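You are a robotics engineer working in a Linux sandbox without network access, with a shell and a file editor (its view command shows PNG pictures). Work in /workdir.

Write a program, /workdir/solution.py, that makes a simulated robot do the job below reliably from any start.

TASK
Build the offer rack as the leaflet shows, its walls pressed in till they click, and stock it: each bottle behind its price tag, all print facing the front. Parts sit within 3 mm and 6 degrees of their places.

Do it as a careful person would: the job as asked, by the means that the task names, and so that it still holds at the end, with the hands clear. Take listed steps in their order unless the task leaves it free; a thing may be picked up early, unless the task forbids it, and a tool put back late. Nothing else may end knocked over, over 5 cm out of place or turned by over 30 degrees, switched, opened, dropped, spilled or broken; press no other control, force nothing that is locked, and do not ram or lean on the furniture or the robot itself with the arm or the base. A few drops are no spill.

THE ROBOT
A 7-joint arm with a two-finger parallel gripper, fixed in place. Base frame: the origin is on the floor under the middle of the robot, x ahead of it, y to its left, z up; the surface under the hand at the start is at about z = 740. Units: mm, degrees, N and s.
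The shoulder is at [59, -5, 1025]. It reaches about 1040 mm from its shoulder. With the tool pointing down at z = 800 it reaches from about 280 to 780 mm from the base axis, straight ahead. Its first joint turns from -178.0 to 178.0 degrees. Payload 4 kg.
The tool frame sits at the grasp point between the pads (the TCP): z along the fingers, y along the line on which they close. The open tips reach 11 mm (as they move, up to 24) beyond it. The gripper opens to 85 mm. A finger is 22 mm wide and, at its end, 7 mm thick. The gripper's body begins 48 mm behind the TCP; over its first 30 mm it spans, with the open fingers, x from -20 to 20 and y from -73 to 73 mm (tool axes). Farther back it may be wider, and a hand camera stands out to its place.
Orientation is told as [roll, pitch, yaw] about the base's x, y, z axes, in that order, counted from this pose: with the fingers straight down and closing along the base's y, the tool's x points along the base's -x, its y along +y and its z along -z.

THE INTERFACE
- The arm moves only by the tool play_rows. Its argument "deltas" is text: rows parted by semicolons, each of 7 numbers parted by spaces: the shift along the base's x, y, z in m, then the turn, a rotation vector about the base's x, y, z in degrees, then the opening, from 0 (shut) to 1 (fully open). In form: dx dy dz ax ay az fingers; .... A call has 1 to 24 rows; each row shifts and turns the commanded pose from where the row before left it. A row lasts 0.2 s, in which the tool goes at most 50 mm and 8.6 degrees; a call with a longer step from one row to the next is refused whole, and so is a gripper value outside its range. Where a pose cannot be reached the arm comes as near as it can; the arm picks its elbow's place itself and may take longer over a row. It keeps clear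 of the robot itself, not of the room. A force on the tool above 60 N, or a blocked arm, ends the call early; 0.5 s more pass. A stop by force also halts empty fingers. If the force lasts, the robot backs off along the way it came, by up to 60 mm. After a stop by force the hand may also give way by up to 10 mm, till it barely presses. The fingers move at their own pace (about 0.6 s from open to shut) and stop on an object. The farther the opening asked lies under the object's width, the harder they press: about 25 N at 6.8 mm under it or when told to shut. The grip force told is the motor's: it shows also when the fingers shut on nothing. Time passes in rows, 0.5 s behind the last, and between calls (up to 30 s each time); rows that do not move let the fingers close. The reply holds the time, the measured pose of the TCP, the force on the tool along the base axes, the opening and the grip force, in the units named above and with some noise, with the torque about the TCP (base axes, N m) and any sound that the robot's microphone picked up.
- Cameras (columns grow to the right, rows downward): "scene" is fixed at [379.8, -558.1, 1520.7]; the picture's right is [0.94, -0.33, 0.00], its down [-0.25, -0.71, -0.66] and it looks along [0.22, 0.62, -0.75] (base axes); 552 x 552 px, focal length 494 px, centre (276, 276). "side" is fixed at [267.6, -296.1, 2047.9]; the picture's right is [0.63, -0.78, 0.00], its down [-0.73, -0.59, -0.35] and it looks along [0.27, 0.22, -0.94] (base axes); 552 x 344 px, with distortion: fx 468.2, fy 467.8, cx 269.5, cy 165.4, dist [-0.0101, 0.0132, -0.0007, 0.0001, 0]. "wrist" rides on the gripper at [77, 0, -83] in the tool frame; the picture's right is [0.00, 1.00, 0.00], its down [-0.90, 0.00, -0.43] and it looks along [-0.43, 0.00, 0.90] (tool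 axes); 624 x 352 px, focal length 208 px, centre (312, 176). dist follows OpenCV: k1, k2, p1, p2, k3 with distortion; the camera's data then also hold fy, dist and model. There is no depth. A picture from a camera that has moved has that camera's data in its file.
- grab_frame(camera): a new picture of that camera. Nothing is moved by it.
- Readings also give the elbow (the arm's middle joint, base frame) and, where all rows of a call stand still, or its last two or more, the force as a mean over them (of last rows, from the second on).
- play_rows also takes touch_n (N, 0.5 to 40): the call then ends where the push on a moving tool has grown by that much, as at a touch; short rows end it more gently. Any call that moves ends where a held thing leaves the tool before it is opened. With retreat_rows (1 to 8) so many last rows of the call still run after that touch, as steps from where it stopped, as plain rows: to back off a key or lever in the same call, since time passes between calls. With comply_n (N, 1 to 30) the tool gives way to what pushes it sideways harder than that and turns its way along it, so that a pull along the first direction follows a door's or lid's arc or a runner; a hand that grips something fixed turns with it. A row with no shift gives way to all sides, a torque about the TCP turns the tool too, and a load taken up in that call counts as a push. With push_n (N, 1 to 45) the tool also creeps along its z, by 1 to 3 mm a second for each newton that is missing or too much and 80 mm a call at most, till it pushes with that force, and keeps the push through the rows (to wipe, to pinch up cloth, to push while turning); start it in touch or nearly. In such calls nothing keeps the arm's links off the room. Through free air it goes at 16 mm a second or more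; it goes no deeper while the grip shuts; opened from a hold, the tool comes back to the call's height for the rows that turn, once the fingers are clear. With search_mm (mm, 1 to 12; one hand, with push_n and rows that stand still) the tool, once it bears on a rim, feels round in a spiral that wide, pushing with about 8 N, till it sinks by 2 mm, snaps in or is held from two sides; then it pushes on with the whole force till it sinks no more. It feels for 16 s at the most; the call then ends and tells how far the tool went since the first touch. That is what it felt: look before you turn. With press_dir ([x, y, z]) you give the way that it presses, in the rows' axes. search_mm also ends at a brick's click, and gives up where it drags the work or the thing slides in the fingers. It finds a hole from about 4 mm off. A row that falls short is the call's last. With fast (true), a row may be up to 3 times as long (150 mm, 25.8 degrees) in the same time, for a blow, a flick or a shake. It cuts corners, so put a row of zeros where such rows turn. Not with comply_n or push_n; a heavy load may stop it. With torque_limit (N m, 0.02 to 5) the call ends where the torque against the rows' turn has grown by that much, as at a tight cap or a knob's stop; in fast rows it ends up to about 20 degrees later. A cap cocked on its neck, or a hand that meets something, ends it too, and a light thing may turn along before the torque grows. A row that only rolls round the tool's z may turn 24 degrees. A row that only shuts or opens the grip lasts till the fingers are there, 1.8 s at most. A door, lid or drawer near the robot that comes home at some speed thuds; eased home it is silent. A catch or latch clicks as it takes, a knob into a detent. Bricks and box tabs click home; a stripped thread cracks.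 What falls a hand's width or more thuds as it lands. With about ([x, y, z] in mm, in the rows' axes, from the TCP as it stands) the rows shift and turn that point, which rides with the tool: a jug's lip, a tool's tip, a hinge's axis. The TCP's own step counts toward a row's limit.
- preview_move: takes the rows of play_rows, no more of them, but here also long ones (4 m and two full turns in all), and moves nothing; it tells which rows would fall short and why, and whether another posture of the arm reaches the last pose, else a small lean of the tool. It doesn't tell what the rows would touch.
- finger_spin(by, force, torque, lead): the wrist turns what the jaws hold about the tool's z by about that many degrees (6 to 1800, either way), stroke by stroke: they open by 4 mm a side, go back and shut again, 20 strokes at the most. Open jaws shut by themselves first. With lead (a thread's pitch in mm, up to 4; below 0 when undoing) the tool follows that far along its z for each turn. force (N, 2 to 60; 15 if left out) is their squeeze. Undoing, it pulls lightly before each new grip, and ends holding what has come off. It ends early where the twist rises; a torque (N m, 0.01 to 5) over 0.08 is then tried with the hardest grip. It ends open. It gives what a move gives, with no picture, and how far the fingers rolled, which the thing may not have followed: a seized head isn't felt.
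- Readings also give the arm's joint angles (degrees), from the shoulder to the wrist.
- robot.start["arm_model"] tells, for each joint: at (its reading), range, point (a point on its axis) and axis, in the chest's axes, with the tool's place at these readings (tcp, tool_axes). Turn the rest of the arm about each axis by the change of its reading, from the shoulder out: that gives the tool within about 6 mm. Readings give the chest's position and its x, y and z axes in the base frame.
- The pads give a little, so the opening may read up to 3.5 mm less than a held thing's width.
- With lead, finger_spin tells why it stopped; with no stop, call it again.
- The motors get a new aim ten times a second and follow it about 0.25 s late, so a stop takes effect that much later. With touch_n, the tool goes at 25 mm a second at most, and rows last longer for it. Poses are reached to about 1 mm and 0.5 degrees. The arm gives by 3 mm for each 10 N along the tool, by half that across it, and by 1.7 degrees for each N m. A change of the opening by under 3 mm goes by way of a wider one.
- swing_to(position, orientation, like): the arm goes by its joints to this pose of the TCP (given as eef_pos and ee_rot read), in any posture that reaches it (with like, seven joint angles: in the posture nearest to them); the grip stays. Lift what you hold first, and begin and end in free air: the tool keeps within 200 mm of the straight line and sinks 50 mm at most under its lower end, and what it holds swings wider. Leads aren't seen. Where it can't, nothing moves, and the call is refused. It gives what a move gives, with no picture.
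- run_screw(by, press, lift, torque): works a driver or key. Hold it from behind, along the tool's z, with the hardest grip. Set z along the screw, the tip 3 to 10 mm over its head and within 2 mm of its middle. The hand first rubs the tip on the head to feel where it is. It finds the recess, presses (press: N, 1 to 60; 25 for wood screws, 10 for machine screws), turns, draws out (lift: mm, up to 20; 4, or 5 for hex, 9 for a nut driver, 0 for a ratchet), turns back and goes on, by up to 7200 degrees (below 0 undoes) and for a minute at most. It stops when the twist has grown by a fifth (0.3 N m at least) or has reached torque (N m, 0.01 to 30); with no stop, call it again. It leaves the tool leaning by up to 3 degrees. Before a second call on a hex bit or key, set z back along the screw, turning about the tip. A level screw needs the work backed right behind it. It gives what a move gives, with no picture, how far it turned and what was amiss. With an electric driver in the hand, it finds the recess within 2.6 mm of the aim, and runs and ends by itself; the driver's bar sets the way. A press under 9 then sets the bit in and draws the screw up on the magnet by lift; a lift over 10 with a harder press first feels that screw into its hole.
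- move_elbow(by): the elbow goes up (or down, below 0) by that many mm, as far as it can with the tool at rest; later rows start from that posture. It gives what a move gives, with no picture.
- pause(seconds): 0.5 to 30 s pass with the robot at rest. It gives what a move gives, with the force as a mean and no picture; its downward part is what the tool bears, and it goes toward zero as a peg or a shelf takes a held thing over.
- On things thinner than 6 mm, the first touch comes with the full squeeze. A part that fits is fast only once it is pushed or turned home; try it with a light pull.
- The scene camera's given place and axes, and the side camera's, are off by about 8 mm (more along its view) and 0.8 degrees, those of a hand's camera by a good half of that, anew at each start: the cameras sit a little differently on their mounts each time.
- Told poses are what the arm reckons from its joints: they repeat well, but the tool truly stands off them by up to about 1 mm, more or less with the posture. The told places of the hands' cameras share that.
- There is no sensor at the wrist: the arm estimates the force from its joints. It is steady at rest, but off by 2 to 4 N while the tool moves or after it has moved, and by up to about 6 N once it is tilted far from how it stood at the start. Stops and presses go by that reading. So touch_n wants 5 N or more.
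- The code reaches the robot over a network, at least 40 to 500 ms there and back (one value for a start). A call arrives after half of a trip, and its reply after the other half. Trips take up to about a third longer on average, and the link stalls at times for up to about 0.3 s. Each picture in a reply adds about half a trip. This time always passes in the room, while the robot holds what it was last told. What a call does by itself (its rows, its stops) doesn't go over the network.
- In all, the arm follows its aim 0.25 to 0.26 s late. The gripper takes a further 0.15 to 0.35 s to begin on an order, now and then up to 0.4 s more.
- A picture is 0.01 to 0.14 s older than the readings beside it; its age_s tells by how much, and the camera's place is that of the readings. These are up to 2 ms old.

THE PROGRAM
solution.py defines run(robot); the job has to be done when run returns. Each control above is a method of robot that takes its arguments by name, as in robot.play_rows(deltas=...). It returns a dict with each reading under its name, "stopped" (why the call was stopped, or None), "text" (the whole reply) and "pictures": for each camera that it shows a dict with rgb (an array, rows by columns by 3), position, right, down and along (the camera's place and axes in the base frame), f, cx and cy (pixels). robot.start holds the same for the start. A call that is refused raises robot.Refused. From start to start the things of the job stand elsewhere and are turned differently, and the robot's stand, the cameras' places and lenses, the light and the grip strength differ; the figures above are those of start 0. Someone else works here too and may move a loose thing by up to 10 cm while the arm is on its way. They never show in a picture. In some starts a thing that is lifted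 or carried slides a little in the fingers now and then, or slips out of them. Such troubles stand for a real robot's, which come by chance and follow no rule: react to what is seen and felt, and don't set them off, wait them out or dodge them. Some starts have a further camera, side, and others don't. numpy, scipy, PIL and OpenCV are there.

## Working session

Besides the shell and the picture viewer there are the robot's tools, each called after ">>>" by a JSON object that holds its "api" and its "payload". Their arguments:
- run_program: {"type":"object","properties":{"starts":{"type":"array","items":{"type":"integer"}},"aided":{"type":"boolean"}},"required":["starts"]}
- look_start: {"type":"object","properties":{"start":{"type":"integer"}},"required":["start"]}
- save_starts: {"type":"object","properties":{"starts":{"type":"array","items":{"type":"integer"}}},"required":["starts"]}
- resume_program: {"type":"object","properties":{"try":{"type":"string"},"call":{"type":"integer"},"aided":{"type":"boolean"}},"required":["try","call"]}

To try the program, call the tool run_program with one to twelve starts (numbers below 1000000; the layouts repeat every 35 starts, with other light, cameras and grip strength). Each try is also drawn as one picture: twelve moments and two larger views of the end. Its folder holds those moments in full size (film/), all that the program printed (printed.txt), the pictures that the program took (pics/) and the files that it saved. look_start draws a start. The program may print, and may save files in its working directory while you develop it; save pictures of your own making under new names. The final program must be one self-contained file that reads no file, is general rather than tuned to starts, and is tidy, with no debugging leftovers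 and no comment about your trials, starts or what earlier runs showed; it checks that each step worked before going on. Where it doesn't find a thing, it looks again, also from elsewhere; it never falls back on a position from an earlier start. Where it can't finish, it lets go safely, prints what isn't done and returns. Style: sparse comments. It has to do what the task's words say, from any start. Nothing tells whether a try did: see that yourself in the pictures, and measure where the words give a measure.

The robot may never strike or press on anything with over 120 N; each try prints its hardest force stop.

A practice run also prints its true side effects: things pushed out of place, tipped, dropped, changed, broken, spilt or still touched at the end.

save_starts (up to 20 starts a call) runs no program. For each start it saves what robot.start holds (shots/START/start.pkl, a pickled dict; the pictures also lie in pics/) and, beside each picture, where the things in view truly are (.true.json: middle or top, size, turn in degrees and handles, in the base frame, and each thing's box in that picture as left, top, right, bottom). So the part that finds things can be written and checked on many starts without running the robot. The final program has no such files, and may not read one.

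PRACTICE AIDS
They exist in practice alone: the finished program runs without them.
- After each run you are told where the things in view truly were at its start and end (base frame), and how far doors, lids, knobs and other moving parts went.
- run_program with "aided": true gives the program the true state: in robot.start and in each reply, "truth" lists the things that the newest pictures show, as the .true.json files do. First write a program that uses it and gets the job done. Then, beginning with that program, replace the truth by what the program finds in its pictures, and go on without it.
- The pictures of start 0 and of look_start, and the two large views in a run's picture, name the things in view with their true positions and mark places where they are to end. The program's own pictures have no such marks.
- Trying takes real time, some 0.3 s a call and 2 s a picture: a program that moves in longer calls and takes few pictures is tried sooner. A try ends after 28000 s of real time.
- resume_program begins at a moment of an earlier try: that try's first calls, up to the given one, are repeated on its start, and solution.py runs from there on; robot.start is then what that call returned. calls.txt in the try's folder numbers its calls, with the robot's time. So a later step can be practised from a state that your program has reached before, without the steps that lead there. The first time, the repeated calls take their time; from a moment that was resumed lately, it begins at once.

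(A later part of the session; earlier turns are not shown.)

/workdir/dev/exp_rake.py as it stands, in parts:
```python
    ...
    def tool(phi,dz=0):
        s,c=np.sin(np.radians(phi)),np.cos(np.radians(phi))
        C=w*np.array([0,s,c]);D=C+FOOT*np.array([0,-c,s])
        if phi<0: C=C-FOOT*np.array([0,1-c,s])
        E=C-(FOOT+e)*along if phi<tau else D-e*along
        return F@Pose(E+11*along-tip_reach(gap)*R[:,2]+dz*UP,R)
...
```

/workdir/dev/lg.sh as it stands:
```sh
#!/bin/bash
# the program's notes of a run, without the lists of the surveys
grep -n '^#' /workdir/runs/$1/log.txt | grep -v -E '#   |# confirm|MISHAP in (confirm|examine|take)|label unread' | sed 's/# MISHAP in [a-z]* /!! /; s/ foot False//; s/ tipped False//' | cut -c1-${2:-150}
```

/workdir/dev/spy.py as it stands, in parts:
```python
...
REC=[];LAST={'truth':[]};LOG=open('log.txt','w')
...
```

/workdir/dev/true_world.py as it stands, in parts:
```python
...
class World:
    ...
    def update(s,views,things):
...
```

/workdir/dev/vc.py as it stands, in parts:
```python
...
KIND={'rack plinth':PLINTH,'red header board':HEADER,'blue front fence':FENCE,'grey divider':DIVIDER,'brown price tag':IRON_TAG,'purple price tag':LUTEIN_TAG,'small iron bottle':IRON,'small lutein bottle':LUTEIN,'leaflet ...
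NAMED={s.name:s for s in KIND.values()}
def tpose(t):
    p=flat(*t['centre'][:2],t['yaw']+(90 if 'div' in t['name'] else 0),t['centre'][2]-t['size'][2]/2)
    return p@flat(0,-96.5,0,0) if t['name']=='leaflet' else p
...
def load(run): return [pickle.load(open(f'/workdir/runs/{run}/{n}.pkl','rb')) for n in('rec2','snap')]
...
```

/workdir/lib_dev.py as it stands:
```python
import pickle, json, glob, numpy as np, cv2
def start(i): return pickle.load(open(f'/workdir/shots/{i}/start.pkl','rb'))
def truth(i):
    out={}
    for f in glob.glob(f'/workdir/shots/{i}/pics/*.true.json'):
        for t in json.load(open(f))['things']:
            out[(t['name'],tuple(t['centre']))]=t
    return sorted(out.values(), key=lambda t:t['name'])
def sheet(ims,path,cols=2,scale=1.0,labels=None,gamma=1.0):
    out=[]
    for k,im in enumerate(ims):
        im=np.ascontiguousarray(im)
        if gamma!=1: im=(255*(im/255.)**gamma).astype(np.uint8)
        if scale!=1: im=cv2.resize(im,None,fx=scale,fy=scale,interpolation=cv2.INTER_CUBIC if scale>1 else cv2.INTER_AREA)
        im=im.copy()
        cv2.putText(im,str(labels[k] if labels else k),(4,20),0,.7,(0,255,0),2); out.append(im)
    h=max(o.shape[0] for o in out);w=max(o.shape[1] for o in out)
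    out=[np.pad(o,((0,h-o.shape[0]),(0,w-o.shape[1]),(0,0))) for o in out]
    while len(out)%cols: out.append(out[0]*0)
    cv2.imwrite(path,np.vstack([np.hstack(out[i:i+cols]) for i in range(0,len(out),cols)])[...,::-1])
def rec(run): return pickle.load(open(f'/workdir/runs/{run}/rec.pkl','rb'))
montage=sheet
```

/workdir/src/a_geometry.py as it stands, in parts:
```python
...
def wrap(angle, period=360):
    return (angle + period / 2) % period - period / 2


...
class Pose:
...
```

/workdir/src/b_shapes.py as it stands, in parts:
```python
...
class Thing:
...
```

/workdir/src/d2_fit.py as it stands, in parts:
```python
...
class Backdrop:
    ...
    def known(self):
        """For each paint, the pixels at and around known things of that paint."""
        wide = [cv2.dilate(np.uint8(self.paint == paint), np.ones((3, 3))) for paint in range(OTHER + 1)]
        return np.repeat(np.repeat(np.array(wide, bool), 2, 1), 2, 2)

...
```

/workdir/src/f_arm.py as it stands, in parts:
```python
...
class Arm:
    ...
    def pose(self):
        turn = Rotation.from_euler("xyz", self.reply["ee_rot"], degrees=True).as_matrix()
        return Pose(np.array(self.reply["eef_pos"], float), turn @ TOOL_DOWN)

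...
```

```bash
cd /workdir; for s in 107 108 109 110 111 112 113 114; do echo == $s; grep -A1 -E '# DROP' runs/015_start$s/log.txt | grep -v '^--' | sed 's/ q\[[^]]*\]//' | cut -c1-150 | paste - - | sed 's/\t[0-9]* t[0-9.]* [a-z_<]* */ | /'; done; tail -5 runs/015_start111/calls.txt
```

```text
== 107
# DROP header board play_rows row 0 of 6 hold lean 0 from [660.0, 541.0, 740.0] | [593.1, 507.1, 939.4] [25.7, -0.1, -62.8] F[1.3, -0.4, -1.9] g2.6/37.9  
# DROP header board swing_to row 6 of 12 hold lean 0 from [564.0, -13.0, 896.0] | [527.2, 138.3, 1065.8] [0.0, 0.3, -159.8] F[1.5, 0.3, -0.9] g0.0/34.5  
# DROP header board play_rows row 1 of 7 hold lean 90 from [585.0, 155.0, 747.0] | [555.8, 171.1, 820.6] [1.6, 6.4, -20.1] F[0.3, -1.2, 0.4] g0.0/33.3  
== 108
# DROP header board play_rows row 2 of 8 hold lean 8 from [734.0, 363.0, 740.0] | [679.7, 358.3, 948.6] [-18.3, -7.7, 96.0] F[0.5, 2.0, 1.0] g2.5/16.1  
# DROP divider play_rows row 1 of 7 hold lean 8 from [526.0, 387.0, 784.0] | [505.5, 380.6, 981.5] [18.2, -7.4, -164.9] F[0.2, -1.0, -1.0] g0.0/17.5  
# DROP divider play_rows row 2 of 8 hold lean 8 from [627.0, 246.0, 890.0] | [629.2, 230.8, 861.9] [0.1, -8.2, 96.5] F[2.7, -0.1, -0.6] g0.0/17.9 thud 
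# DROP divider play_rows row 2 of 8 hold lean 8 from [426.0, 368.0, 782.0] | [433.0, 380.1, 1058.4] [0.0, -7.7, -119.6] F[1.1, -1.4, -1.7] g0.0/17.7 thud 
== 109
# DROP divider swing_to row 4 of 10 hold lean 16 from [398.0, 453.0, 1011.0] | [501.3, 385.3, 1058.4] [0.0, -16.0, -20.7] F[-0.8, 0.7, 1.9] g0.0/30.6 thud 
# DROP divider swing_to row 3 of 9 hold lean 8 from [436.0, 628.0, 896.0] | [478.5, 539.8, 943.6] [0.0, -8.1, 22.9] F[-0.3, -0.2, 1.3] g0.0/31.6 thud 
# DROP divider play_rows row 1 of 7 hold lean 8 from [482.0, 561.0, 740.0] | [469.7, 555.6, 829.4] [0.0, -8.0, 22.9] F[-1.1, -0.3, 1.7] g0.0/31.3  
# DROP iron price tag swing_to row 11 of 17 hold lean 8 from [419.0, 18.0, 897.0] | [580.9, 228.7, 936.0] [0.1, -8.2, -85.4] F[1.4, 0.0, 1.4] g0.0/31.6 thud 
== 110
# DROP divider play_rows row 1 of 7 hold lean 16 from [453.0, 266.0, 740.0] | [457.2, 265.1, 830.5] [0.0, -16.1, 165.3] F[-1.8, 1.3, 0.8] g0.0/20.4  
== 111
# DROP divider play_rows row 0 of 6 hold lean 8 from [550.0, 547.0, 740.0] | [535.3, 546.7, 829.7] [0.0, -8.0, 0.3] F[-0.3, 3.1, -2.8] g4.0/33.5  
# DROP iron bottle play_rows row 2 of 8 hold lean 30 from [730.0, 0.0, 781.0] | [726.5, 4.2, 1098.8] [0.2, -30.1, -38.3] F[-0.1, 3.4, -0.2] g0.0/29.6 thud 
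# DROP iron bottle swing_to row 2 of 8 hold lean 90 from [658.0, 54.0, 998.0] | [645.1, 24.1, 1009.4] [-0.2, -0.1, 123.1] F[0.9, 3.3, -0.5] g0.0/29.6 thud, thud 
# DROP iron bottle swing_to row 3 of 9 hold lean 10 from [561.0, 23.0, 1009.0] | [580.1, 122.9, 1099.1] [0.1, -10.1, -108.5] F[-1.5, 3.3, -0.7] g0.0/29.4 thud 
== 112
# DROP front fence swing_to row 7 of 13 hold lean 16 from [651.0, 598.0, 899.0] | [660.5, 383.4, 935.3] [-27.1, 14.5, 164.4] F[0.3, -0.5, 2.6] g0.0/21.2 thud 
# DROP divider play_rows row 0 of 6 hold lean 8 from [475.0, 203.0, 740.0] | [461.0, 203.0, 830.1] [0.0, -8.0, 0.5] F[2.1, -0.1, 1.1] g4.0/22.3  
# DROP iron price tag swing_to row 7 of 13 hold lean 8 from [395.0, 4.0, 973.0] | [519.6, 139.1, 1011.8] [0.1, 8.1, -102.5] F[2.4, 0.0, 2.2] g0.0/21.4 thud, thud, thud 
== 113
# DROP front fence play_rows row 1 of 7 hold lean 40 from [387.0, 681.0, 740.0] | [378.1, 683.1, 823.1] [0.0, -39.9, -10.5] F[-1.5, -0.1, 0.7] g0.0/17.6  
# DROP divider play_rows row 0 of 7 hold lean 8 from [495.0, 493.0, 782.0] | [457.9, 438.2, 1058.8] [0.1, -7.8, -173.9] F[-1.0, -0.7, 0.0] g0.0/17.8  
# DROP iron price tag swing_to row 4 of 10 hold lean 8 from [333.0, 59.0, 896.0] | [380.2, 169.2, 935.6] [-0.1, -8.0, 98.7] F[-1.5, -0.2, 0.2] g0.0/17.5 thud 
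# DROP iron bottle play_rows row 1 of 7 hold lean 20 from [417.0, 57.0, 740.0] | [413.1, 54.3, 871.6] [0.0, -20.0, 24.0] F[-0.5, -0.4, 0.7] g0.0/16.0  
== 114
# DROP header board swing_to row 2 of 8 hold lean 0 from [725.0, 366.0, 899.0] | [611.2, 322.1, 1060.7] [17.9, 0.2, -75.9] F[-0.3, 0.3, -0.8] g0.0/26.4 thud 
# DROP header board play_rows row 1 of 7 hold lean 0 from [456.0, 167.0, 825.0] | [455.9, 167.2, 1036.7] [0.0, 0.2, -177.6] F[-1.6, -0.4, 1.0] g0.0/25.6  
749 1694.1 s grab_frame
750 1696.3 s play_rows
751 1696.5 s grab_frame
752 1699.7 s swing_to
753 1700.0 s grab_frame
```

```bash
cd /workdir; cat > dev/x2.py <<'E'
# true offset of the held header at the look before insertion
exec(open('/workdir/dev/vc.py').read())
import glob
for run in sorted(os.path.basename(r) for r in glob.glob('/workdir/runs/01[1-5]_*')):
    try: REC,SN=load(run)
    except Exception: continue
    for s in SN:
        if s['kind']=='confirm' and s['held'] is not None:
            n,p,pl,a=s['things'][s['held']]
            if n not in sys.argv[1:]: continue
            th=Thing(NAMED[n],Pose(*p));tr=REC[s['views'][-1][0]][1].get('truth',[])
            c=[t for t in tr if KIND.get(t['name']) is th.shape]
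            t=min(c,key=lambda t:np.linalg.norm(t['centre']-th.middle),default=None)
            if t is None: print(run,s['call'],'unseen');continue
            e=th.pose.R.T@(t['centre']-th.middle);tool=Pose(*s['views'][-1][1])
            print(run,s['call'],n[:6],e.round(1),'yaw',round(wrap(tpose(t).yaw-th.pose.yaw,th.shape.period),1),'tilt',t['tilt'],'lean',round(tool.lean))
E
python3 dev/x2.py "header board"
```

```text
013_start101 39 header [1.  0.3 0.2] yaw -0.2 tilt 0 lean 8
013_start102 43 header [0.6 0.4 0.1] yaw 0.2 tilt 0 lean 24
013_start103 40 header [-0.5  0.3  0.1] yaw 0.2 tilt 0 lean 0
013_start104 39 header [-0.  -0.1 -0.9] yaw 0.0 tilt 0 lean 24
013_start105 40 header [ 0.  -0.4 -0.2] yaw -0.2 tilt 0 lean 8
013_start106 41 header [-1.1 -0.4 -1.4] yaw -0.0 tilt 0 lean 8
015_start107 55 header [  0.1   0.3 -30.5] yaw 0.0 tilt 0 lean 0
015_start107 121 header [-1.2  0.7 -4.5] yaw -0.1 tilt 0 lean 8
015_start107 550 header [-13.6   2.2   2.6] yaw 0.1 tilt 13 lean 39
015_start108 131 header [ 0.8 -0.5  0.3] yaw -0.2 tilt 0 lean 0
015_start109 40 header [ 1.  -0.1  0.6] yaw -0.2 tilt 0 lean 32
015_start109 88 header [ 0.2  0.7 -0.9] yaw -0.2 tilt 0 lean 0
015_start110 39 header [-0.7 -0.9  0.2] yaw -0.5 tilt 0 lean 0
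015_start111 40 header [ 0.5 -0.3 -0.1] yaw 0.5 tilt 1 lean 8
015_start112 42 header [ 0.2  0.3 -0. ] yaw 0.2 tilt 0 lean 40
015_start113 39 header [ 0.6  0.1 -1.1] yaw 0.3 tilt 0 lean 16
```

```bash
cd /workdir; cat > dev/x3.py <<'E'
# things that changed place between pictures without having been touched
import pickle,glob,os,numpy as np,re
for r in sorted(glob.glob('/workdir/runs/0[01][0-9]_*')):
    f=r+'/rec2.pkl'
    if not os.path.exists(f): continue
    REC=pickle.load(open(f,'rb'));last={};touched=set()
    for k,(n,x) in enumerate(REC):
        if not isinstance(x,dict): continue
        p=np.array(x['eef_pos'])
        for key,(c,kk,tt) in last.items():
            if np.linalg.norm(p-c)<125 and x['finger_gap']<45 and x['grasp_force']>5: touched.add(key)
        if n not in('grab_frame','start'): continue
        for t in x.get('truth',[]):
            key=t.get('id',t['name']);c=np.array(t['centre'])
            if key in last and key not in touched and np.linalg.norm(c-last[key][0])>25 and 'id' in t:
                print(os.path.basename(r),key,'calls',last[key][1],k,'t',last[key][2],x['t'],last[key][0].round(),c.round(),t['tilt'],'tcp',p.round())
            last[key]=c,k,x['t'];touched.discard(key) if x['grasp_force']<5 else 0
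print(REC[-1][1]['truth'][:3])
E
python3 dev/x3.py | cut -c1-900
```

```text
Traceback (most recent call last):
  File "/workdir/dev/x3.py", line 9, in <module>
    p=np.array(x['eef_pos'])
               ~^^^^^^^^^^^
KeyError: 'eef_pos'
```

```bash
cd /workdir; sed -i "s/if not isinstance(x,dict): continue/if not isinstance(x,dict) or 'eef_pos' not in x: continue/" dev/x3.py; python3 dev/x3.py | cut -c1-1200
```

```text
[{'name': 'rack plinth', 'centre': [590.0, 250.0, 751.0], 'size': [152.0, 172.0, 22.0], 'yaw': -2.0, 'tilt': 0, 'foot_top_z': [740.0, 762.0]}, {'name': 'brown price tag', 'centre': [510.0, -81.0, 758.0], 'size': [54.0, 12.0, 36.0], 'yaw': -123.0, 'tilt': 0, 'foot_top_z': [740.0, 776.0]}, {'name': 'small iron bottle', 'centre': [454.0, 165.0, 782.0], 'size': [49.0, 49.0, 85.0], 'yaw': -87.0, 'tilt': 0, 'foot_top_z': [740.0, 825.0]}]
```

```bash
cd /workdir; cat > dev/x3.py <<'E'
# things that changed place between pictures without having been touched
import pickle,glob,os,numpy as np,re
for r in sorted(glob.glob('/workdir/runs/0[01][0-9]_*')):
    f=r+'/rec2.pkl'
    if not os.path.exists(f): continue
    REC=pickle.load(open(f,'rb'));known=[];took=0;was=False
    for k,(n,x) in enumerate(REC):
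        if not isinstance(x,dict): continue
        if 'eef_pos' in x:
            p=np.array(x['eef_pos'])
            h=x['grasp_force']>5 and x['finger_gap']>1
            took+=h and not was;was=h
            for e in known:
                if np.linalg.norm(p-e['c'])<110 and x['grasp_force']>5: e['touched']=True
        T=x.get('truth',[])
        fresh=[]
        for t in T:
            c=np.array(t['centre']);m=[e for e in known if e['name']==t['name'] and np.linalg.norm(e['c']-c)<12]
            if m: m[0].update(c=c,k=k,t=x.get('t'),touched=x.get('grasp_force',0)>5 and np.linalg.norm(p-c)<110)
            else: fresh.append(t)
        for t in fresh:
            c=np.array(t['centre']);m=[e for e in known if e['name']==t['name'] and e['k']<k and not e['touched'] and np.linalg.norm(e['c']-c)<110 and abs(e['c'][2]-c[2])<2]
            if m and k>45 or m and t['name'] not in('grey divider','small iron bottle','small lutein bottle'):
                e=m[0];print(os.path.basename(r),t['name'],'calls',e['k'],k,'t',e['t'],x['t'],e['c'],c,'picks so far',took,'tcp',p.round());known[:]=[q for q in known if q is not e]
            known.append(dict(name=t['name'],c=c,k=k,t=x.get('t'),touched=False))
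E
python3 dev/x3.py | cut -c1-200
```

```text
013_start101 small iron bottle calls 244 275 t 552.1 609.0 [503. -58. 938.] [476.  47. 939.] picks so far 9 tcp [475.  44. 986.]
013_start105 small lutein bottle calls 415 469 t 835.4 963.5 [ 623. -190.  823.] [ 548. -110.  824.] picks so far 14 tcp [ 555. -113.  872.]
013_start105 small lutein bottle calls 625 626 t 1322.1 1323.0 [ 740. -180.  765.] [ 825. -246.  765.] picks so far 18 tcp [ 554. -113.  896.]
013_start105 small lutein bottle calls 626 627 t 1323.0 1324.7 [ 825. -246.  765.] [ 794. -231.  765.] picks so far 18 tcp [ 516. -106. 1011.]
013_start106 grey divider calls 97 161 t 251.9 369.2 [ 472.  478. 1038.] [ 427.  379. 1038.] picks so far 5 tcp [ 413.  382. 1058.]
013_start106 grey divider calls 161 163 t 369.2 375.9 [ 427.  379. 1038.] [ 531.  354. 1039.] picks so far 5 tcp [ 540.  360. 1062.]
015_start107 small iron bottle calls 177 178 t 425.9 429.3 [519. 184. 782.] [505. 206. 782.] picks so far 3 tcp [ 527.  138. 1066.]
015_start107 small lutein bottle calls 178 179 t 429.3 430.4 [727. 139. 765.] [732. 120. 765.] picks so far 3 tcp [ 527.  138. 1091.]
015_start107 leaflet calls 542 543 t 1368.1 1370.1 [ 923. -465.  873.] [ 948. -463.  873.] picks so far 6 tcp [ 848. -306. 1003.]
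015_start109 small lutein bottle calls 600 650 t 1289.4 1383.2 [475.  87. 825.] [583. 104. 825.] picks so far 20 tcp [583. 109. 871.]
015_start111 grey divider calls 148 165 t 334.0 362.2 [525. 518. 899.] [471. 425. 899.] picks so far 5 tcp [474. 428. 943.]
015_start111 round offer sign calls 369 370 t 758.7 762.6 [ 764. -190.  762.] [ 776. -216.  762.] picks so far 11 tcp [ 645.   24. 1009.]
015_start113 small iron bottle calls 276 277 t 623.3 624.5 [435. 153. 782.] [417.  56. 782.] picks so far 8 tcp [407. 176. 823.]
015_start113 orange tablet tube calls 501 503 t 1082.5 1086.1 [ 354. -615.  782.] [ 429. -680.  782.] picks so far 15 tcp [ 396. -541.  880.]
```

```bash
cd /workdir; dev/lg.sh 015_start113 170 | tail -42; grep -E '^(49[5-9]|50[0-5]) ' runs/015_start113/log.txt | cut -c1-160
```

```text
542:# took iron bottle lean 20 cost 1.0 gap 60
543:# DROP iron bottle play_rows row 1 of 7 hold lean 20 from [417.0, 57.0, 740.0]
545:!! the iron bottle slipped out of the fingers
560:# found 6 missing [] 
573:# examined 2 iron bottle at [647, 143, 782] e[0.7, -0.1, 0.5] yaw -1.6 tilt 0/0
585:# took iron bottle lean 40 cost 2.6 gap 60
608:# examined 2 iron bottle at [393, 343, 804] e[0.8, 0.4, -0.5] yaw 0.4 tilt 0/0
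609:# ACCEPT 7 1 False off [-0.5, 2.0, 0.0] 1.4 true ([-0.5, 2.2, 0.5], 1, 0)
619:# took iron bottle lean 30 cost 0.0 gap 60
631:# examined 2 iron bottle at [395, 342, 804] e[0.7, -0.3, -0.5] yaw -0.5 tilt 0/0
632:# ACCEPT 7 2 True off [0.9, 0.1, -0.0] -0.5 true ([1.1, 0.7, 0.5], 0, 0)
638:# examined 2 iron bottle at [457, 114, 764] e[0.3, 0.2, -0.5] yaw -179.9 tilt 90/90
648:# dragged iron bottle [-114.0, -164.0, 0.0] cost 6 lean 0
659:# examined 2 iron bottle at [346, -50, 764] e[-0.1, -0.5, 0.5] yaw 179.9 tilt 90/91
671:# took iron bottle lean 30 cost 2.3 gap 60
688:# examined 2 iron bottle at [368, -421, 782] e[0.4, 0.3, 0.5] yaw -1.2 tilt 0/0
698:# took iron bottle lean 0 cost 0.0 gap 60
717:# examined 2 iron bottle at [406, 289, 804] e[0.8, -0.0, -0.5] yaw -0.5 tilt 0/0
718:# ACCEPT 8 1 False off [-2.6, -0.4, 0.0] 0.6 true ([-2.9, 0.7, 0.5], 1, 0)
728:# took iron bottle lean 0 cost 0.0 gap 60
740:# examined 2 iron bottle at [408, 291, 804] e[0.5, -0.3, -0.5] yaw -0.4 tilt 0/0
741:# ACCEPT 8 2 True off [0.6, 0.4, -0.0] -0.3 true ([0.5, 1.8, 0.5], 0, 0)
747:# examined 2 lutein bottle at [524, 55, 782] e[0.7, 0.5, 0.5] yaw -1.4 tilt 0/0
757:# took lutein bottle lean 30 cost 0.2 gap 60
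778:# examined 2 lutein bottle at [450, 359, 804] e[-0.0, -0.4, -0.5] yaw 0.7 tilt 0/0
779:# ACCEPT 9 1 True off [0.0, 1.0, -0.0] 2.7 true ([0.6, 1.6, 0.5], 2, 0)
785:# examined 2 lutein bottle at [553, 137, 782] e[0.0, 0.9, 0.5] yaw -0.3 tilt 0/0
795:# took lutein bottle lean 10 cost 0.0 gap 60
814:# examined 2 lutein bottle at [465, 307, 804] e[0.6, 0.7, -0.5] yaw -1.2 tilt 0/0
815:# ACCEPT 10 1 True off [-0.1, 0.4, -0.0] -1.2 true ([-0.5, 0.8, 0.5], 0, 0)
823:# examined 2 iron price tag at [421, 242, 770] e[0.4, 0.4, -0.0] yaw 0.5 tilt 0/0
824:# ACCEPT 5 26 True off [-0.2, 0.1, -0.0] 0.6 true ([-0.5, 0.8, 0.0], 0, 0)
830:# examined 2 lutein price tag at [479, 259, 770] e[0.7, 0.9, -0.0] yaw -1.0 tilt 0/0
831:# ACCEPT 6 26 True off [0.1, 0.0, -0.0] -0.8 true ([-0.3, 0.5, 0.0], 0, 0)
850:# examined 5 iron bottle at [395, 342, 804] e[0.8, -0.1, -0.5] yaw -3.0 tilt 0/0
851:# ACCEPT 7 26 True off [1.1, -0.6, -0.0] -3.0 true ([1.1, 0.7, 0.5], 0, 0)
857:# examined 2 iron bottle at [408, 291, 804] e[0.4, -0.4, -0.5] yaw 0.5 tilt 0/0
858:# ACCEPT 8 26 True off [0.5, 0.4, -0.0] 0.6 true ([0.5, 1.8, 0.5], 0, 0)
864:# examined 2 lutein bottle at [450, 359, 804] e[0.1, -0.3, -0.5] yaw -2.1 tilt 0/0
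865:# ACCEPT 9 26 True off [0.0, 0.5, -0.0] -0.1 true ([0.6, 1.6, 0.5], 2, 0)
871:# examined 2 lutein bottle at [464, 307, 804] e[0.4, 0.7, -0.5] yaw -0.6 tilt 0/0
872:# ACCEPT 10 26 True off [-0.3, 0.5, -0.0] -0.6 true ([-0.5, 0.8, 0.5], 0, 0)
495 t1066.2 approach<stand<perform<advance {'touch_n': 5} [366.1, -426.8, 831.1] [-0.1, -29.9, 70.2] F[-0.4, -0.5, -0.7] g37.4/21.8 q[-71, 58, -12, 63, -12, 82,
496 t1067.5 grip<let_go<stand<perform  [366.1, -426.8, 831.1] [-0.1, -29.9, 70.2] F[0.0, -0.6, -1.0] g53.5/0.2 q[-71, 58, -12, 63, -12, 82, -43]  
497 t1068.9 withdraw<let_go<stand<perform  [366.2, -427.0, 873.5] [-0.2, -29.8, 70.2] F[-2.2, 0.7, -1.4] g53.5/0.0 q[-71, 54, -12, 61, -12, 86, -44]  
498 t1070.2 go<travel<travel<views_from  [366.7, -427.0, 911.6] [-0.2, -29.8, 70.2] F[-1.8, 1.0, 0.1] g53.5/0.1 q[-71, 52, -12, 58, -13, 91, -46]  
499 t1080.1 swing<travel<travel<views_from<examine  [247.3, -404.5, 918.3] [-0.1, 0.0, -110.1] F[-0.7, -0.3, 0.7] g53.5/0.0 q[-67, 26, -2, 98, 1, 56, 134]  
500 t1081.1 go<travel<travel<views_from  [247.0, -404.3, 880.1] [-0.2, 0.1, -110.2] F[-0.2, -0.1, 0.2] g53.5/0.0 q[-66, 29, -1, 101, 0, 50, 135]  
501 t1082.5 grip<views_from<examine  [246.9, -403.9, 879.9] [-0.1, 0.1, -110.2] F[-0.1, 0.4, -0.3] g85.0/0.1 q[-66, 29, -1, 101, 0, 50, 135]  
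502 PIC
503 t1086.1 swing<travel<travel<views_from<examine  [396.4, -541.0, 879.8] [-0.2, 0.1, -154.9] F[-1.7, 0.3, -1.0] g85.0/0.1 q[-58, 53, 0, 53, 0, 74, 84]  
504 PIC
505 t1087.7 grip<take  [396.3, -541.1, 880.2] [-0.1, 0.2, -154.9] F[-1.1, -0.2, -1.0] g60.5/0.0 q[-58, 53, 0, 53, 0, 74, 84]  
```

```bash
cd /workdir; for r in runs/00[5-9]_* runs/01[0-5]_*; do [ -f $r/log.txt ] && awk -v r=$r '/# took/{p=$3" "$4} /search_mm/{print r, p, (/sank/?"sank":"-"), (/snap/?"snap":"-"), prev; } {prev=$0}' $r/log.txt; done | sed 's/runs\///; s/ q\[[^]]*\].*//; s/approach[a-z<_]* //' | cut -c1-170; grep -h -c '# took' runs/01[0-5]_*/log.txt | paste -sd+ | bc
```

```text
009_start0  sank snap 95.9 play_ slide<lower<insert<put {'touch_n': 7} [566.7, 21.2, 946.4] [0.1, 0.1, -99.8] F[-0.4, -0.6, 0.1] g2.9/20.3
009_start0  sank snap 194.0 play_ slide<lower<insert<put {'touch_n': 7} [495.7, 33.7, 816.5] [0.1, -8.2, -10.3] F[-0.3, 0.0, 1.0] g4.0/21.4
009_start0  sank snap 254.5 play_ slide<lower<insert<put {'touch_n': 7} [506.6, 91.4, 817.5] [-0.1, -8.3, -10.1] F[-0.6, 0.2, 1.8] g4.0/21.6
009_start0  sank - 372.5 play_ slide<lower<insert<put {'touch_n': 7} [439.2, 65.3, 803.3] [0.0, 8.2, 80.1] F[-1.5, -0.2, 0.8] g2.9/20.2
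009_start0  sank - 428.8 play_ slide<lower<insert<put {'touch_n': 7} [431.5, 21.9, 803.5] [0.0, 8.0, -100.1] F[1.2, -1.4, 0.9] g2.9/20.1
009_start24  sank snap 138.2 play_ slide<lower<insert<put {'touch_n': 7} [559.4, 297.9, 808.4] [-0.3, 24.3, -159.1] F[0.4, -0.1, -0.1] g2.9/32.1
010_start101  sank - 375.7 play_ slide<lower<insert<put {'touch_n': 7} [546.5, 247.4, 804.1] [0.0, -7.9, 105.1] F[-0.3, 0.2, 0.5] g2.8/22.6
010_start102  sank snap 95.6 play_ slide<lower<insert<put {'touch_n': 7} [576.2, 201.1, 947.2] [0.0, 24.1, 180.0] F[-1.2, -1.0, 0.5] g2.7/20.9
010_start103  sank snap 136.9 play_ slide<lower<insert<put {'touch_n': 7} [365.9, 228.6, 805.9] [-0.1, 0.1, 92.0] F[-1.7, 0.5, -1.4] g2.7/16.7
010_start104  - - 80.3 play_ slide<lower<insert<put {'touch_n': 7} [580.6, 349.4, 955.2] [0.0, 24.0, -37.0] F[0.1, 0.0, 0.2] g2.9/35.2
010_start104  - - 98.9 play_ slide<lower<insert<put {'touch_n': 7} [581.7, 347.1, 952.9] [0.5, 24.2, -36.8] F[0.4, 0.5, -0.1] g2.9/34.9
010_start104  sank snap 463.2 play_ slide<lower<insert<put {'touch_n': 7} [594.3, 262.1, 828.1] [0.0, -15.8, 53.1] F[-2.0, -0.3, 1.2] g3.8/35.8
010_start106  sank snap 100.1 play_ slide<lower<insert<put {'touch_n': 7} [631.1, 395.4, 946.7] [-0.1, -8.0, -3.0] F[-0.4, -0.8, -2.1] g2.9/29.6
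010_start106  sank snap 191.6 play_ slide<lower<insert<put {'touch_n': 7} [624.1, 283.3, 807.4] [0.1, 16.0, 176.8] F[-0.9, -1.3, 0.9] g2.9/29.7
010_start106  - - 298.1 play_ slide<lower<insert<put {'touch_n': 7} [631.3, 326.9, 830.4] [-0.1, -16.2, 87.1] F[-0.4, -1.2, 0.3] g3.9/31.1
010_start107  sank snap 217.4 play_ slide<lower<insert<put {'touch_n': 7} [534.8, 331.6, 818.8] [0.0, -15.9, 168.2] F[1.9, 0.1, 1.2] g4.0/38.6
010_start108  sank snap 212.2 play_ slide<lower<insert<put {'touch_n': 7} [573.4, 204.7, 816.1] [0.0, -0.1, -173.9] F[0.1, -0.2, -0.2] g2.9/17.3
010_start110  sank snap 82.5 play_ slide<lower<insert<put {'touch_n': 7} [424.3, 120.4, 945.7] [0.0, 0.0, 102.3] F[-1.3, 0.9, -1.6] g2.7/20.6
010_start110  sank snap 120.3 play_ slide<lower<insert<put {'touch_n': 7} [532.0, 147.4, 808.0] [0.2, 8.0, 102.3] F[-0.6, 0.4, 0.0] g2.7/19.7
010_start110  sank - 261.8 play_ slide<lower<insert<put {'touch_n': 7} [557.4, 128.3, 803.1] [0.2, -8.0, 101.8] F[-0.7, 0.4, -0.4] g2.7/20.2
010_start110  sank - 312.6 play_ slide<lower<insert<put {'touch_n': 7} [548.4, 172.1, 803.6] [-0.1, -7.8, -78.1] F[-1.2, 0.3, -0.7] g2.7/19.6
010_start111  sank snap 98.0 play_ slide<lower<insert<put {'touch_n': 7} [683.2, 242.9, 947.2] [-0.2, 8.1, -129.0] F[1.2, 1.2, 0.4] g2.8/31.9
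010_start111  sank snap 158.6 play_ slide<lower<insert<put {'touch_n': 7} [585.3, 299.1, 807.4] [0.1, 32.1, -129.0] F[2.3, -0.7, 1.3] g2.8/31.2
010_start111  sank snap 282.5 play_ slide<lower<insert<put {'touch_n': 7} [600.2, 237.1, 817.9] [-0.1, -15.8, -38.9] F[-1.5, 3.4, -0.1] g4.0/33.3
010_start112  sank snap 84.6 play_ slide<lower<insert<put {'touch_n': 7} [573.3, 241.7, 945.7] [-0.1, 40.0, 144.0] F[1.1, 0.0, 0.9] g3.1/21.2
010_start112  sank snap 221.4 play_ slide<lower<insert<put {'touch_n': 7} [680.2, 250.2, 817.2] [0.0, -8.0, -125.9] F[1.5, -0.4, 2.8] g4.0/22.0
010_start112  sank - 365.7 play_ slide<lower<insert<put {'touch_n': 7} [634.7, 360.6, 804.1] [0.1, 15.9, 143.3] F[1.1, 1.5, 0.8] g2.7/20.8
013_start101 divider cost sank snap 129 t303.0 {'touch_n': 7} [511.7, 138.1, 808.2] [-0.2, -8.0, -164.9] F[-0.9, 1.3, 2.5] g4.1/24.2
013_start101 iron price sank - 187 t429.7 {'touch_n': 7} [566.7, 176.3, 800.4] [-0.1, -8.1, -74.8] F[-2.0, 1.2, 2.5] g2.8/22.9
013_start101 lutein price sank - 222 t506.1 {'touch_n': 7} [546.6, 247.1, 800.0] [0.0, -8.0, 105.1] F[-2.4, 1.9, 2.3] g2.8/22.6
013_start102 iron price sank - 191 t444.9 {'touch_n': 7} [619.8, 333.6, 801.1] [-0.2, -8.1, -0.3] F[-0.7, -1.8, 1.5] g2.7/20.5
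013_start102 lutein price - - 228 t545.6 {'touch_n': 7} [560.7, 333.4, 800.2] [0.1, 8.0, 179.8] F[-1.4, -0.7, 2.0] g2.7/21.1
013_start103 divider cost - - 166 t393.9 {'touch_n': 7} [393.9, 170.4, 806.8] [0.2, -16.4, 2.0] F[-1.2, 0.7, -0.1] g4.1/17.2
013_start103 iron price - - 252 t620.5 {'touch_n': 7} [341.5, 250.5, 799.8] [-0.2, -8.0, -88.7] F[0.2, -0.4, 0.4] g2.7/16.5
013_start104 divider cost sank snap 105 t223.5 {'touch_n': 7} [548.5, 300.0, 808.8] [0.0, -16.3, 53.0] F[-1.5, -0.7, -0.4] g3.8/35.4
013_start104 divider cost sank snap 162 t345.8 {'touch_n': 7} [495.0, 327.5, 808.3] [-0.2, -8.1, 52.7] F[-0.9, -1.0, -0.2] g3.8/35.8
013_start105 iron price - - 250 t489.9 {'touch_n': 7} [439.2, 65.6, 799.1] [0.1, -7.8, -100.0] F[2.8, 0.4, -2.4] g2.7/31.7
013_start106 divider cost sank snap 108 t276.5 {'touch_n': 7} [630.7, 334.4, 810.5] [-0.1, -16.1, 87.1] F[-0.7, -1.7, -0.2] g3.9/30.6
013_start106 divider cost sank snap 170 t392.6 {'touch_n': 7} [688.2, 321.8, 809.2] [0.0, -8.0, 87.2] F[0.2, -0.3, 1.3] g3.9/30.9
015_start107 header board - - 124 t298.8 {'touch_n': 7} [473.8, 340.2, 936.3] [0.0, -7.6, 78.0] F[1.1, 0.4, 1.3] g2.6/37.5
015_start108 header board sank snap 134 t346.8 {'touch_n': 7} [560.2, 316.8, 930.3] [-0.1, 0.1, 6.2] F[0.4, -0.7, -1.7] g2.9/17.3
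015_start108 front fence sank snap 164 t414.2 {'touch_n': 7} [563.4, 205.0, 801.6] [-0.1, -8.0, -173.5] F[2.3, -0.5, -0.5] g2.9/16.7
015_start108 divider lean sank snap 195 t486.3 {'touch_n': 7} [566.8, 256.4, 813.4] [-0.1, -15.8, 96.4] F[2.2, -2.8, 0.6] g4.0/17.6
015_start108 divider lean sank snap 504 t1238.8 {'touch_n': 7} [626.9, 253.1, 807.8] [0.2, -7.9, 96.7] F[0.2, -3.1, 0.3] g4.0/17.7
015_start108 iron price sank - 533 t1290.4 {'touch_n': 7} [553.3, 181.8, 800.4] [-0.1, 7.8, -173.7] F[0.6, 0.2, -0.3] g2.9/16.7
015_start108 lutein price sank - 569 t1356.5 {'touch_n': 7} [612.0, 189.5, 801.2] [0.1, 7.9, -173.4] F[-0.2, 0.9, -0.2] g2.9/16.7
015_start109 header board - - 43 t112.8 {'touch_n': 7} [515.4, 304.7, 933.0] [-0.1, 31.9, 110.2] F[0.9, 0.3, 1.5] g2.9/34.2
015_start109 divider lean sank snap 211 t470.7 {'touch_n': 7} [574.8, 317.8, 808.5] [-0.2, -16.1, -160.0] F[-0.8, -1.2, 0.7] g4.0/35.2
015_start109 divider lean sank snap 323 t691.3 {'touch_n': 7} [564.0, 376.9, 807.9] [0.2, -8.1, -159.7] F[0.8, -0.9, 1.4] g4.0/34.7
015_start109 iron price sank - 463 t1000.1 {'touch_n': 7} [650.4, 322.5, 800.5] [-0.1, -8.0, 109.7] F[-0.2, 0.2, 1.1] g2.9/33.8
015_start109 lutein price sank - 499 t1079.0 {'touch_n': 7} [635.3, 362.3, 801.8] [0.2, -8.0, -70.2] F[0.7, 0.3, 0.7] g2.9/33.9
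015_start110 divider lean sank snap 183 t345.5 {'touch_n': 7} [478.2, 192.9, 809.3] [-0.2, -7.9, -167.5] F[-0.1, 1.5, -0.3] g4.1/21.1
015_start110 lutein price sank - 282 t549.5 {'touch_n': 7} [547.8, 170.3, 799.3] [-0.1, -7.8, -77.5] F[-1.1, 0.4, -1.1] g2.7/19.9
015_start113 divider lean sank snap 177 t395.3 {'touch_n': 7} [430.8, 319.6, 809.4] [0.0, -15.9, 105.9] F[-0.8, -1.4, -0.1] g3.8/17.7
015_start113 divider lean sank snap 207 t472.7 {'touch_n': 7} [376.4, 295.4, 807.7] [0.0, -8.1, 106.1] F[0.1, 0.3, 0.5] g3.8/18.4
015_start113 divider lean sank snap 271 t613.5 {'touch_n': 7} [490.5, 325.6, 807.9] [0.1, -7.9, 105.8] F[-1.2, -1.5, 0.1] g3.8/18.1
015_start113 iron price sank - 332 t727.5 {'touch_n': 7} [431.9, 244.4, 801.7] [0.1, -7.8, 15.7] F[-0.8, -1.1, 1.3] g2.8/17.0bash: bc: command not found
```

```bash
cd /workdir; cat dev/fake.py; cat dev/w4.py
```

```text
"""Kinematic stand-in: runs Job over the saved layouts without the simulator."""
import sys,time,pickle,traceback; sys.path.insert(0,'/workdir')
import lib_dev
for n in('a_geometry','b_shapes','c_kin','d1_view','d2_fit','d3_world','e_plan','f_arm','g_job'):
    f=f'/workdir/src/{n}.py';exec(compile(open(f).read(),f,'exec'))
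KIND={'rack plinth':PLINTH,'red header board':HEADER,'blue front fence':FENCE,'grey divider':DIVIDER,'brown price tag':IRON_TAG,'purple price tag':LUTEIN_TAG,'small iron bottle':IRON,'small lutein bottle':LUTEIN,'leaflet':LEAFLET}
def tpose(t):
    p=flat(*t['centre'][:2],t['yaw']+(90 if 'div' in t['name'] else 0),TABLE)
    return p@flat(0,-96.5,0,0) if t['name']=='leaflet' else p
Real=World
CLUT=next(s for s in pickle.load(open('/workdir/runs/013_start101/snap.pkl','rb')) if s['kind']=='confirm')['clutter'].astype(float);CLUT=CLUT[(CLUT[:,1]<-100)&(CLUT[:,0]>300)]
class World(Real):
    def load(s,T):
        s.things=[Thing(KIND[t['name']],tpose(t)) for t in T if t['name'] in KIND and not(t['name']=='leaflet' and t['centre'][1]<-300)]
        s.plinth=next(t for t in s.things if t.shape is PLINTH);s.x0=min(t.pose.p[0] for t in s.things)-40;s.y0=s.plinth.pose.p[1]
        ys=[t.pose.p[1] for t in s.things if t.shape is not LEAFLET];s.y0=(max(ys)+min(ys))/2+370;s.x0-=10
        s.table=Thing(Table(np.array([(s.x0+a,b,TABLE) for a in(0,730) for b in(-650,s.y0)])),HERE)
        s.clutter=CLUT+(s.x0-254,s.y0-592,0);s.top=s.table.shape.distance(GROUND-10*UP)<-1
        free=cKDTree(s.clutter[:,:2]).query(GROUND[...,:2])[0]>5
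        s.room=CELL*cv2.distanceTransform(np.uint8(s.top&free),cv2.DIST_L2,5)
    def view(s,*a): return None
    def find_all(s,views):
        if not s.things: s.load(s.T)
        return []
    def calibrate(s,views): pass
    def vanished(s,*a): return []
    def track(s,*a): return True
    track_rack=turn_by_label=track
class Robot:
    class Refused(Exception): pass
    def __init__(s,st):
        s.start=st;s.q=np.array(st['joint angles'],float);s.pose=Arm(s).pose;s.gap=85;s.t=0;s.pics=0;s.bad=0
    def rep(s):
        return {'eef_pos':s.pose.p,'ee_rot':Rotation.from_matrix(s.pose.R@TOOL_DOWN).as_euler('xyz',degrees=True),'joint angles':s.q,'finger_gap':max(s.gap,s.job.arm.width or 0),'stopped':None,'force':[0,0,0],'heard':'snap'}
    def play_rows(s,deltas,**k):
        for r in deltas.split(';'):
            v=np.array(r.split(),float);s.pose=s.pose.stepped(np.r_[v[:3]*1000,v[3:6]]);s.gap=v[6]*85;s.t+=.2
            if not np.isfinite(postures(s.pose)[1].min()): s.bad+=1
            else: s.q=nearest_posture(s.pose,s.q)
        s.t+=.8
        return s.rep()
    def swing_to(s,position,orientation,like):
        s.pose=Pose(np.array(position),Rotation.from_euler('xyz',orientation,degrees=True).as_matrix()@TOOL_DOWN);s.t+=1+abs(np.array(like)-s.q).max()/20;s.q=np.array(like)
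        return s.rep()
    def grab_frame(s,camera): s.pics+=1;return {'pictures':{'wrist':None}}
def make(i):
    r=Robot(lib_dev.start(i));job=r.job=Job(r);job.world.T=lib_dev.truth(i);arm=job.arm;job.notes=[]
    oa=arm.approach
    arm.approach=lambda goal,stages,force,away=UP: oa(goal,[max(d,0) for d in stages],force,away)
    arm.holding=lambda w: True
    ot,os_,ov=job.take,job.stand,job.views_from
    def take(part,pick,views):
        if pick.cost>4: job.notes.append(f'{part.shape.name[:6]} pick {pick.cost:.0f}')
        if len(views)<2: job.notes.append(f'{part.shape.name[:6]} views {len(views)}')
        ot(part,pick,views)
    def stand(*a): job.notes.append('stand '+arm.part.shape.name[:6]);os_(*a)
    otr=job.travel
    def travel(*a):
        try: otr(*a)
        except Mishap as e: job.notes.append(f'[{e} {traceback.extract_stack()[-2].name}]');raise
    job.take,job.stand,job.travel=take,stand,travel
    return job,r
if __name__=='__main__':
    for i in map(int,sys.argv[1:]) if sys.argv[1:] else range(35):
        job,r=make(i);t0=time.time()
        try: job.run()
        except Exception as e: traceback.print_exc()
        print(i,'seated',len(job.world.seated),'t',round(r.t),'pics',r.pics,'bad',r.bad,'cpu',round(time.time()-t0),job.notes,flush=True)
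"""Steps needed till parts that lie at random stand again."""
import sys;ARG=sys.argv[1:];__name__='x'
exec(open('fake.py').read())
np.set_printoptions(suppress=True,linewidth=170,precision=1)
def dropped(i,k,rng):
    w=World();w.load(lib_dev.truth(i))
    for shape,place in STEPS[:k]:
        t=next(t for t in w.loose if t.shape is shape);t.place=place;t.pose=w.plinth.pose@place
    shape,place=STEPS[k];c=[t for t in w.loose if t.shape is shape];part=c[rng.integers(len(c))];o=part.pose.p
    for _ in range(500):
        f=0 if rng.random()<.5 else rng.random();sd=120 if isinstance(shape,Bottle) else 35 if f==0 else 55
        p=o+(w.plinth.pose.p-o)*f+rng.normal(size=3)*sd
        rests=shape.rests()[1:];part.pose=flat(*p[:2],rng.uniform(0,360))@rests[rng.integers(len(rests))]
        sk=part.skin
        if min(t.shape.distance(t.pose.local(sk)).min() for t in w.others(part))>0 and w.table.shape.distance(np.r_[part.middle[:2],TABLE-10])<-9 and cKDTree(w.clutter).query(sk)[0].min()>4: break
    return w,part,place
def solve_it(w,part,place):
    story=[]
    for n in range(9):
        th,m=part,plan_move(w,part,place)
        if m.cost>=HOPELESS:
            for t,plan in clearings(w,part):
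                m2=plan()
                if m2.cost<HOPELESS: th,m=t,m2;break
        if not m.pick: return story+['STUCK']
        story.append(('' if th is part else th.shape.name[:7]+':')+('drag%d'%np.linalg.norm(m.stroke) if m.stroke is not None else 'stand')+f'/{m.cost:.0f}')
        th.pose=m.goal
        if part.upright: return story
    return story+['LOOP']
if ARG and ARG[0] in '0123':
    rng=np.random.default_rng(int(ARG[0]));res={}
    for n in range(int(ARG[1])):
        i,k=rng.integers(35),int(rng.choice(eval(ARG[2])))
        w,part,place=dropped(i,k,rng);t0=time.time();r=round(np.hypot(*part.middle[:2]))
        gaps={t.shape.name[:7]:round(cKDTree(t.skin).query(part.skin)[0].min()) for t in w.others(part)}
        story=solve_it(w,part,place);dt=time.time()-t0;ok=story[-1] not in('STUCK','LOOP')
        res.setdefault(part.shape.name[-6:],[]).append(len(story) if ok else 99)
        if len(story)>2 or not ok or dt>25: print(n,i,k,part.shape.name,f'{dt:.0f}s r',r,{a:b for a,b in gaps.items() if b<60},story,flush=True)
    for a,b in res.items(): print(a,Counter(b))
```

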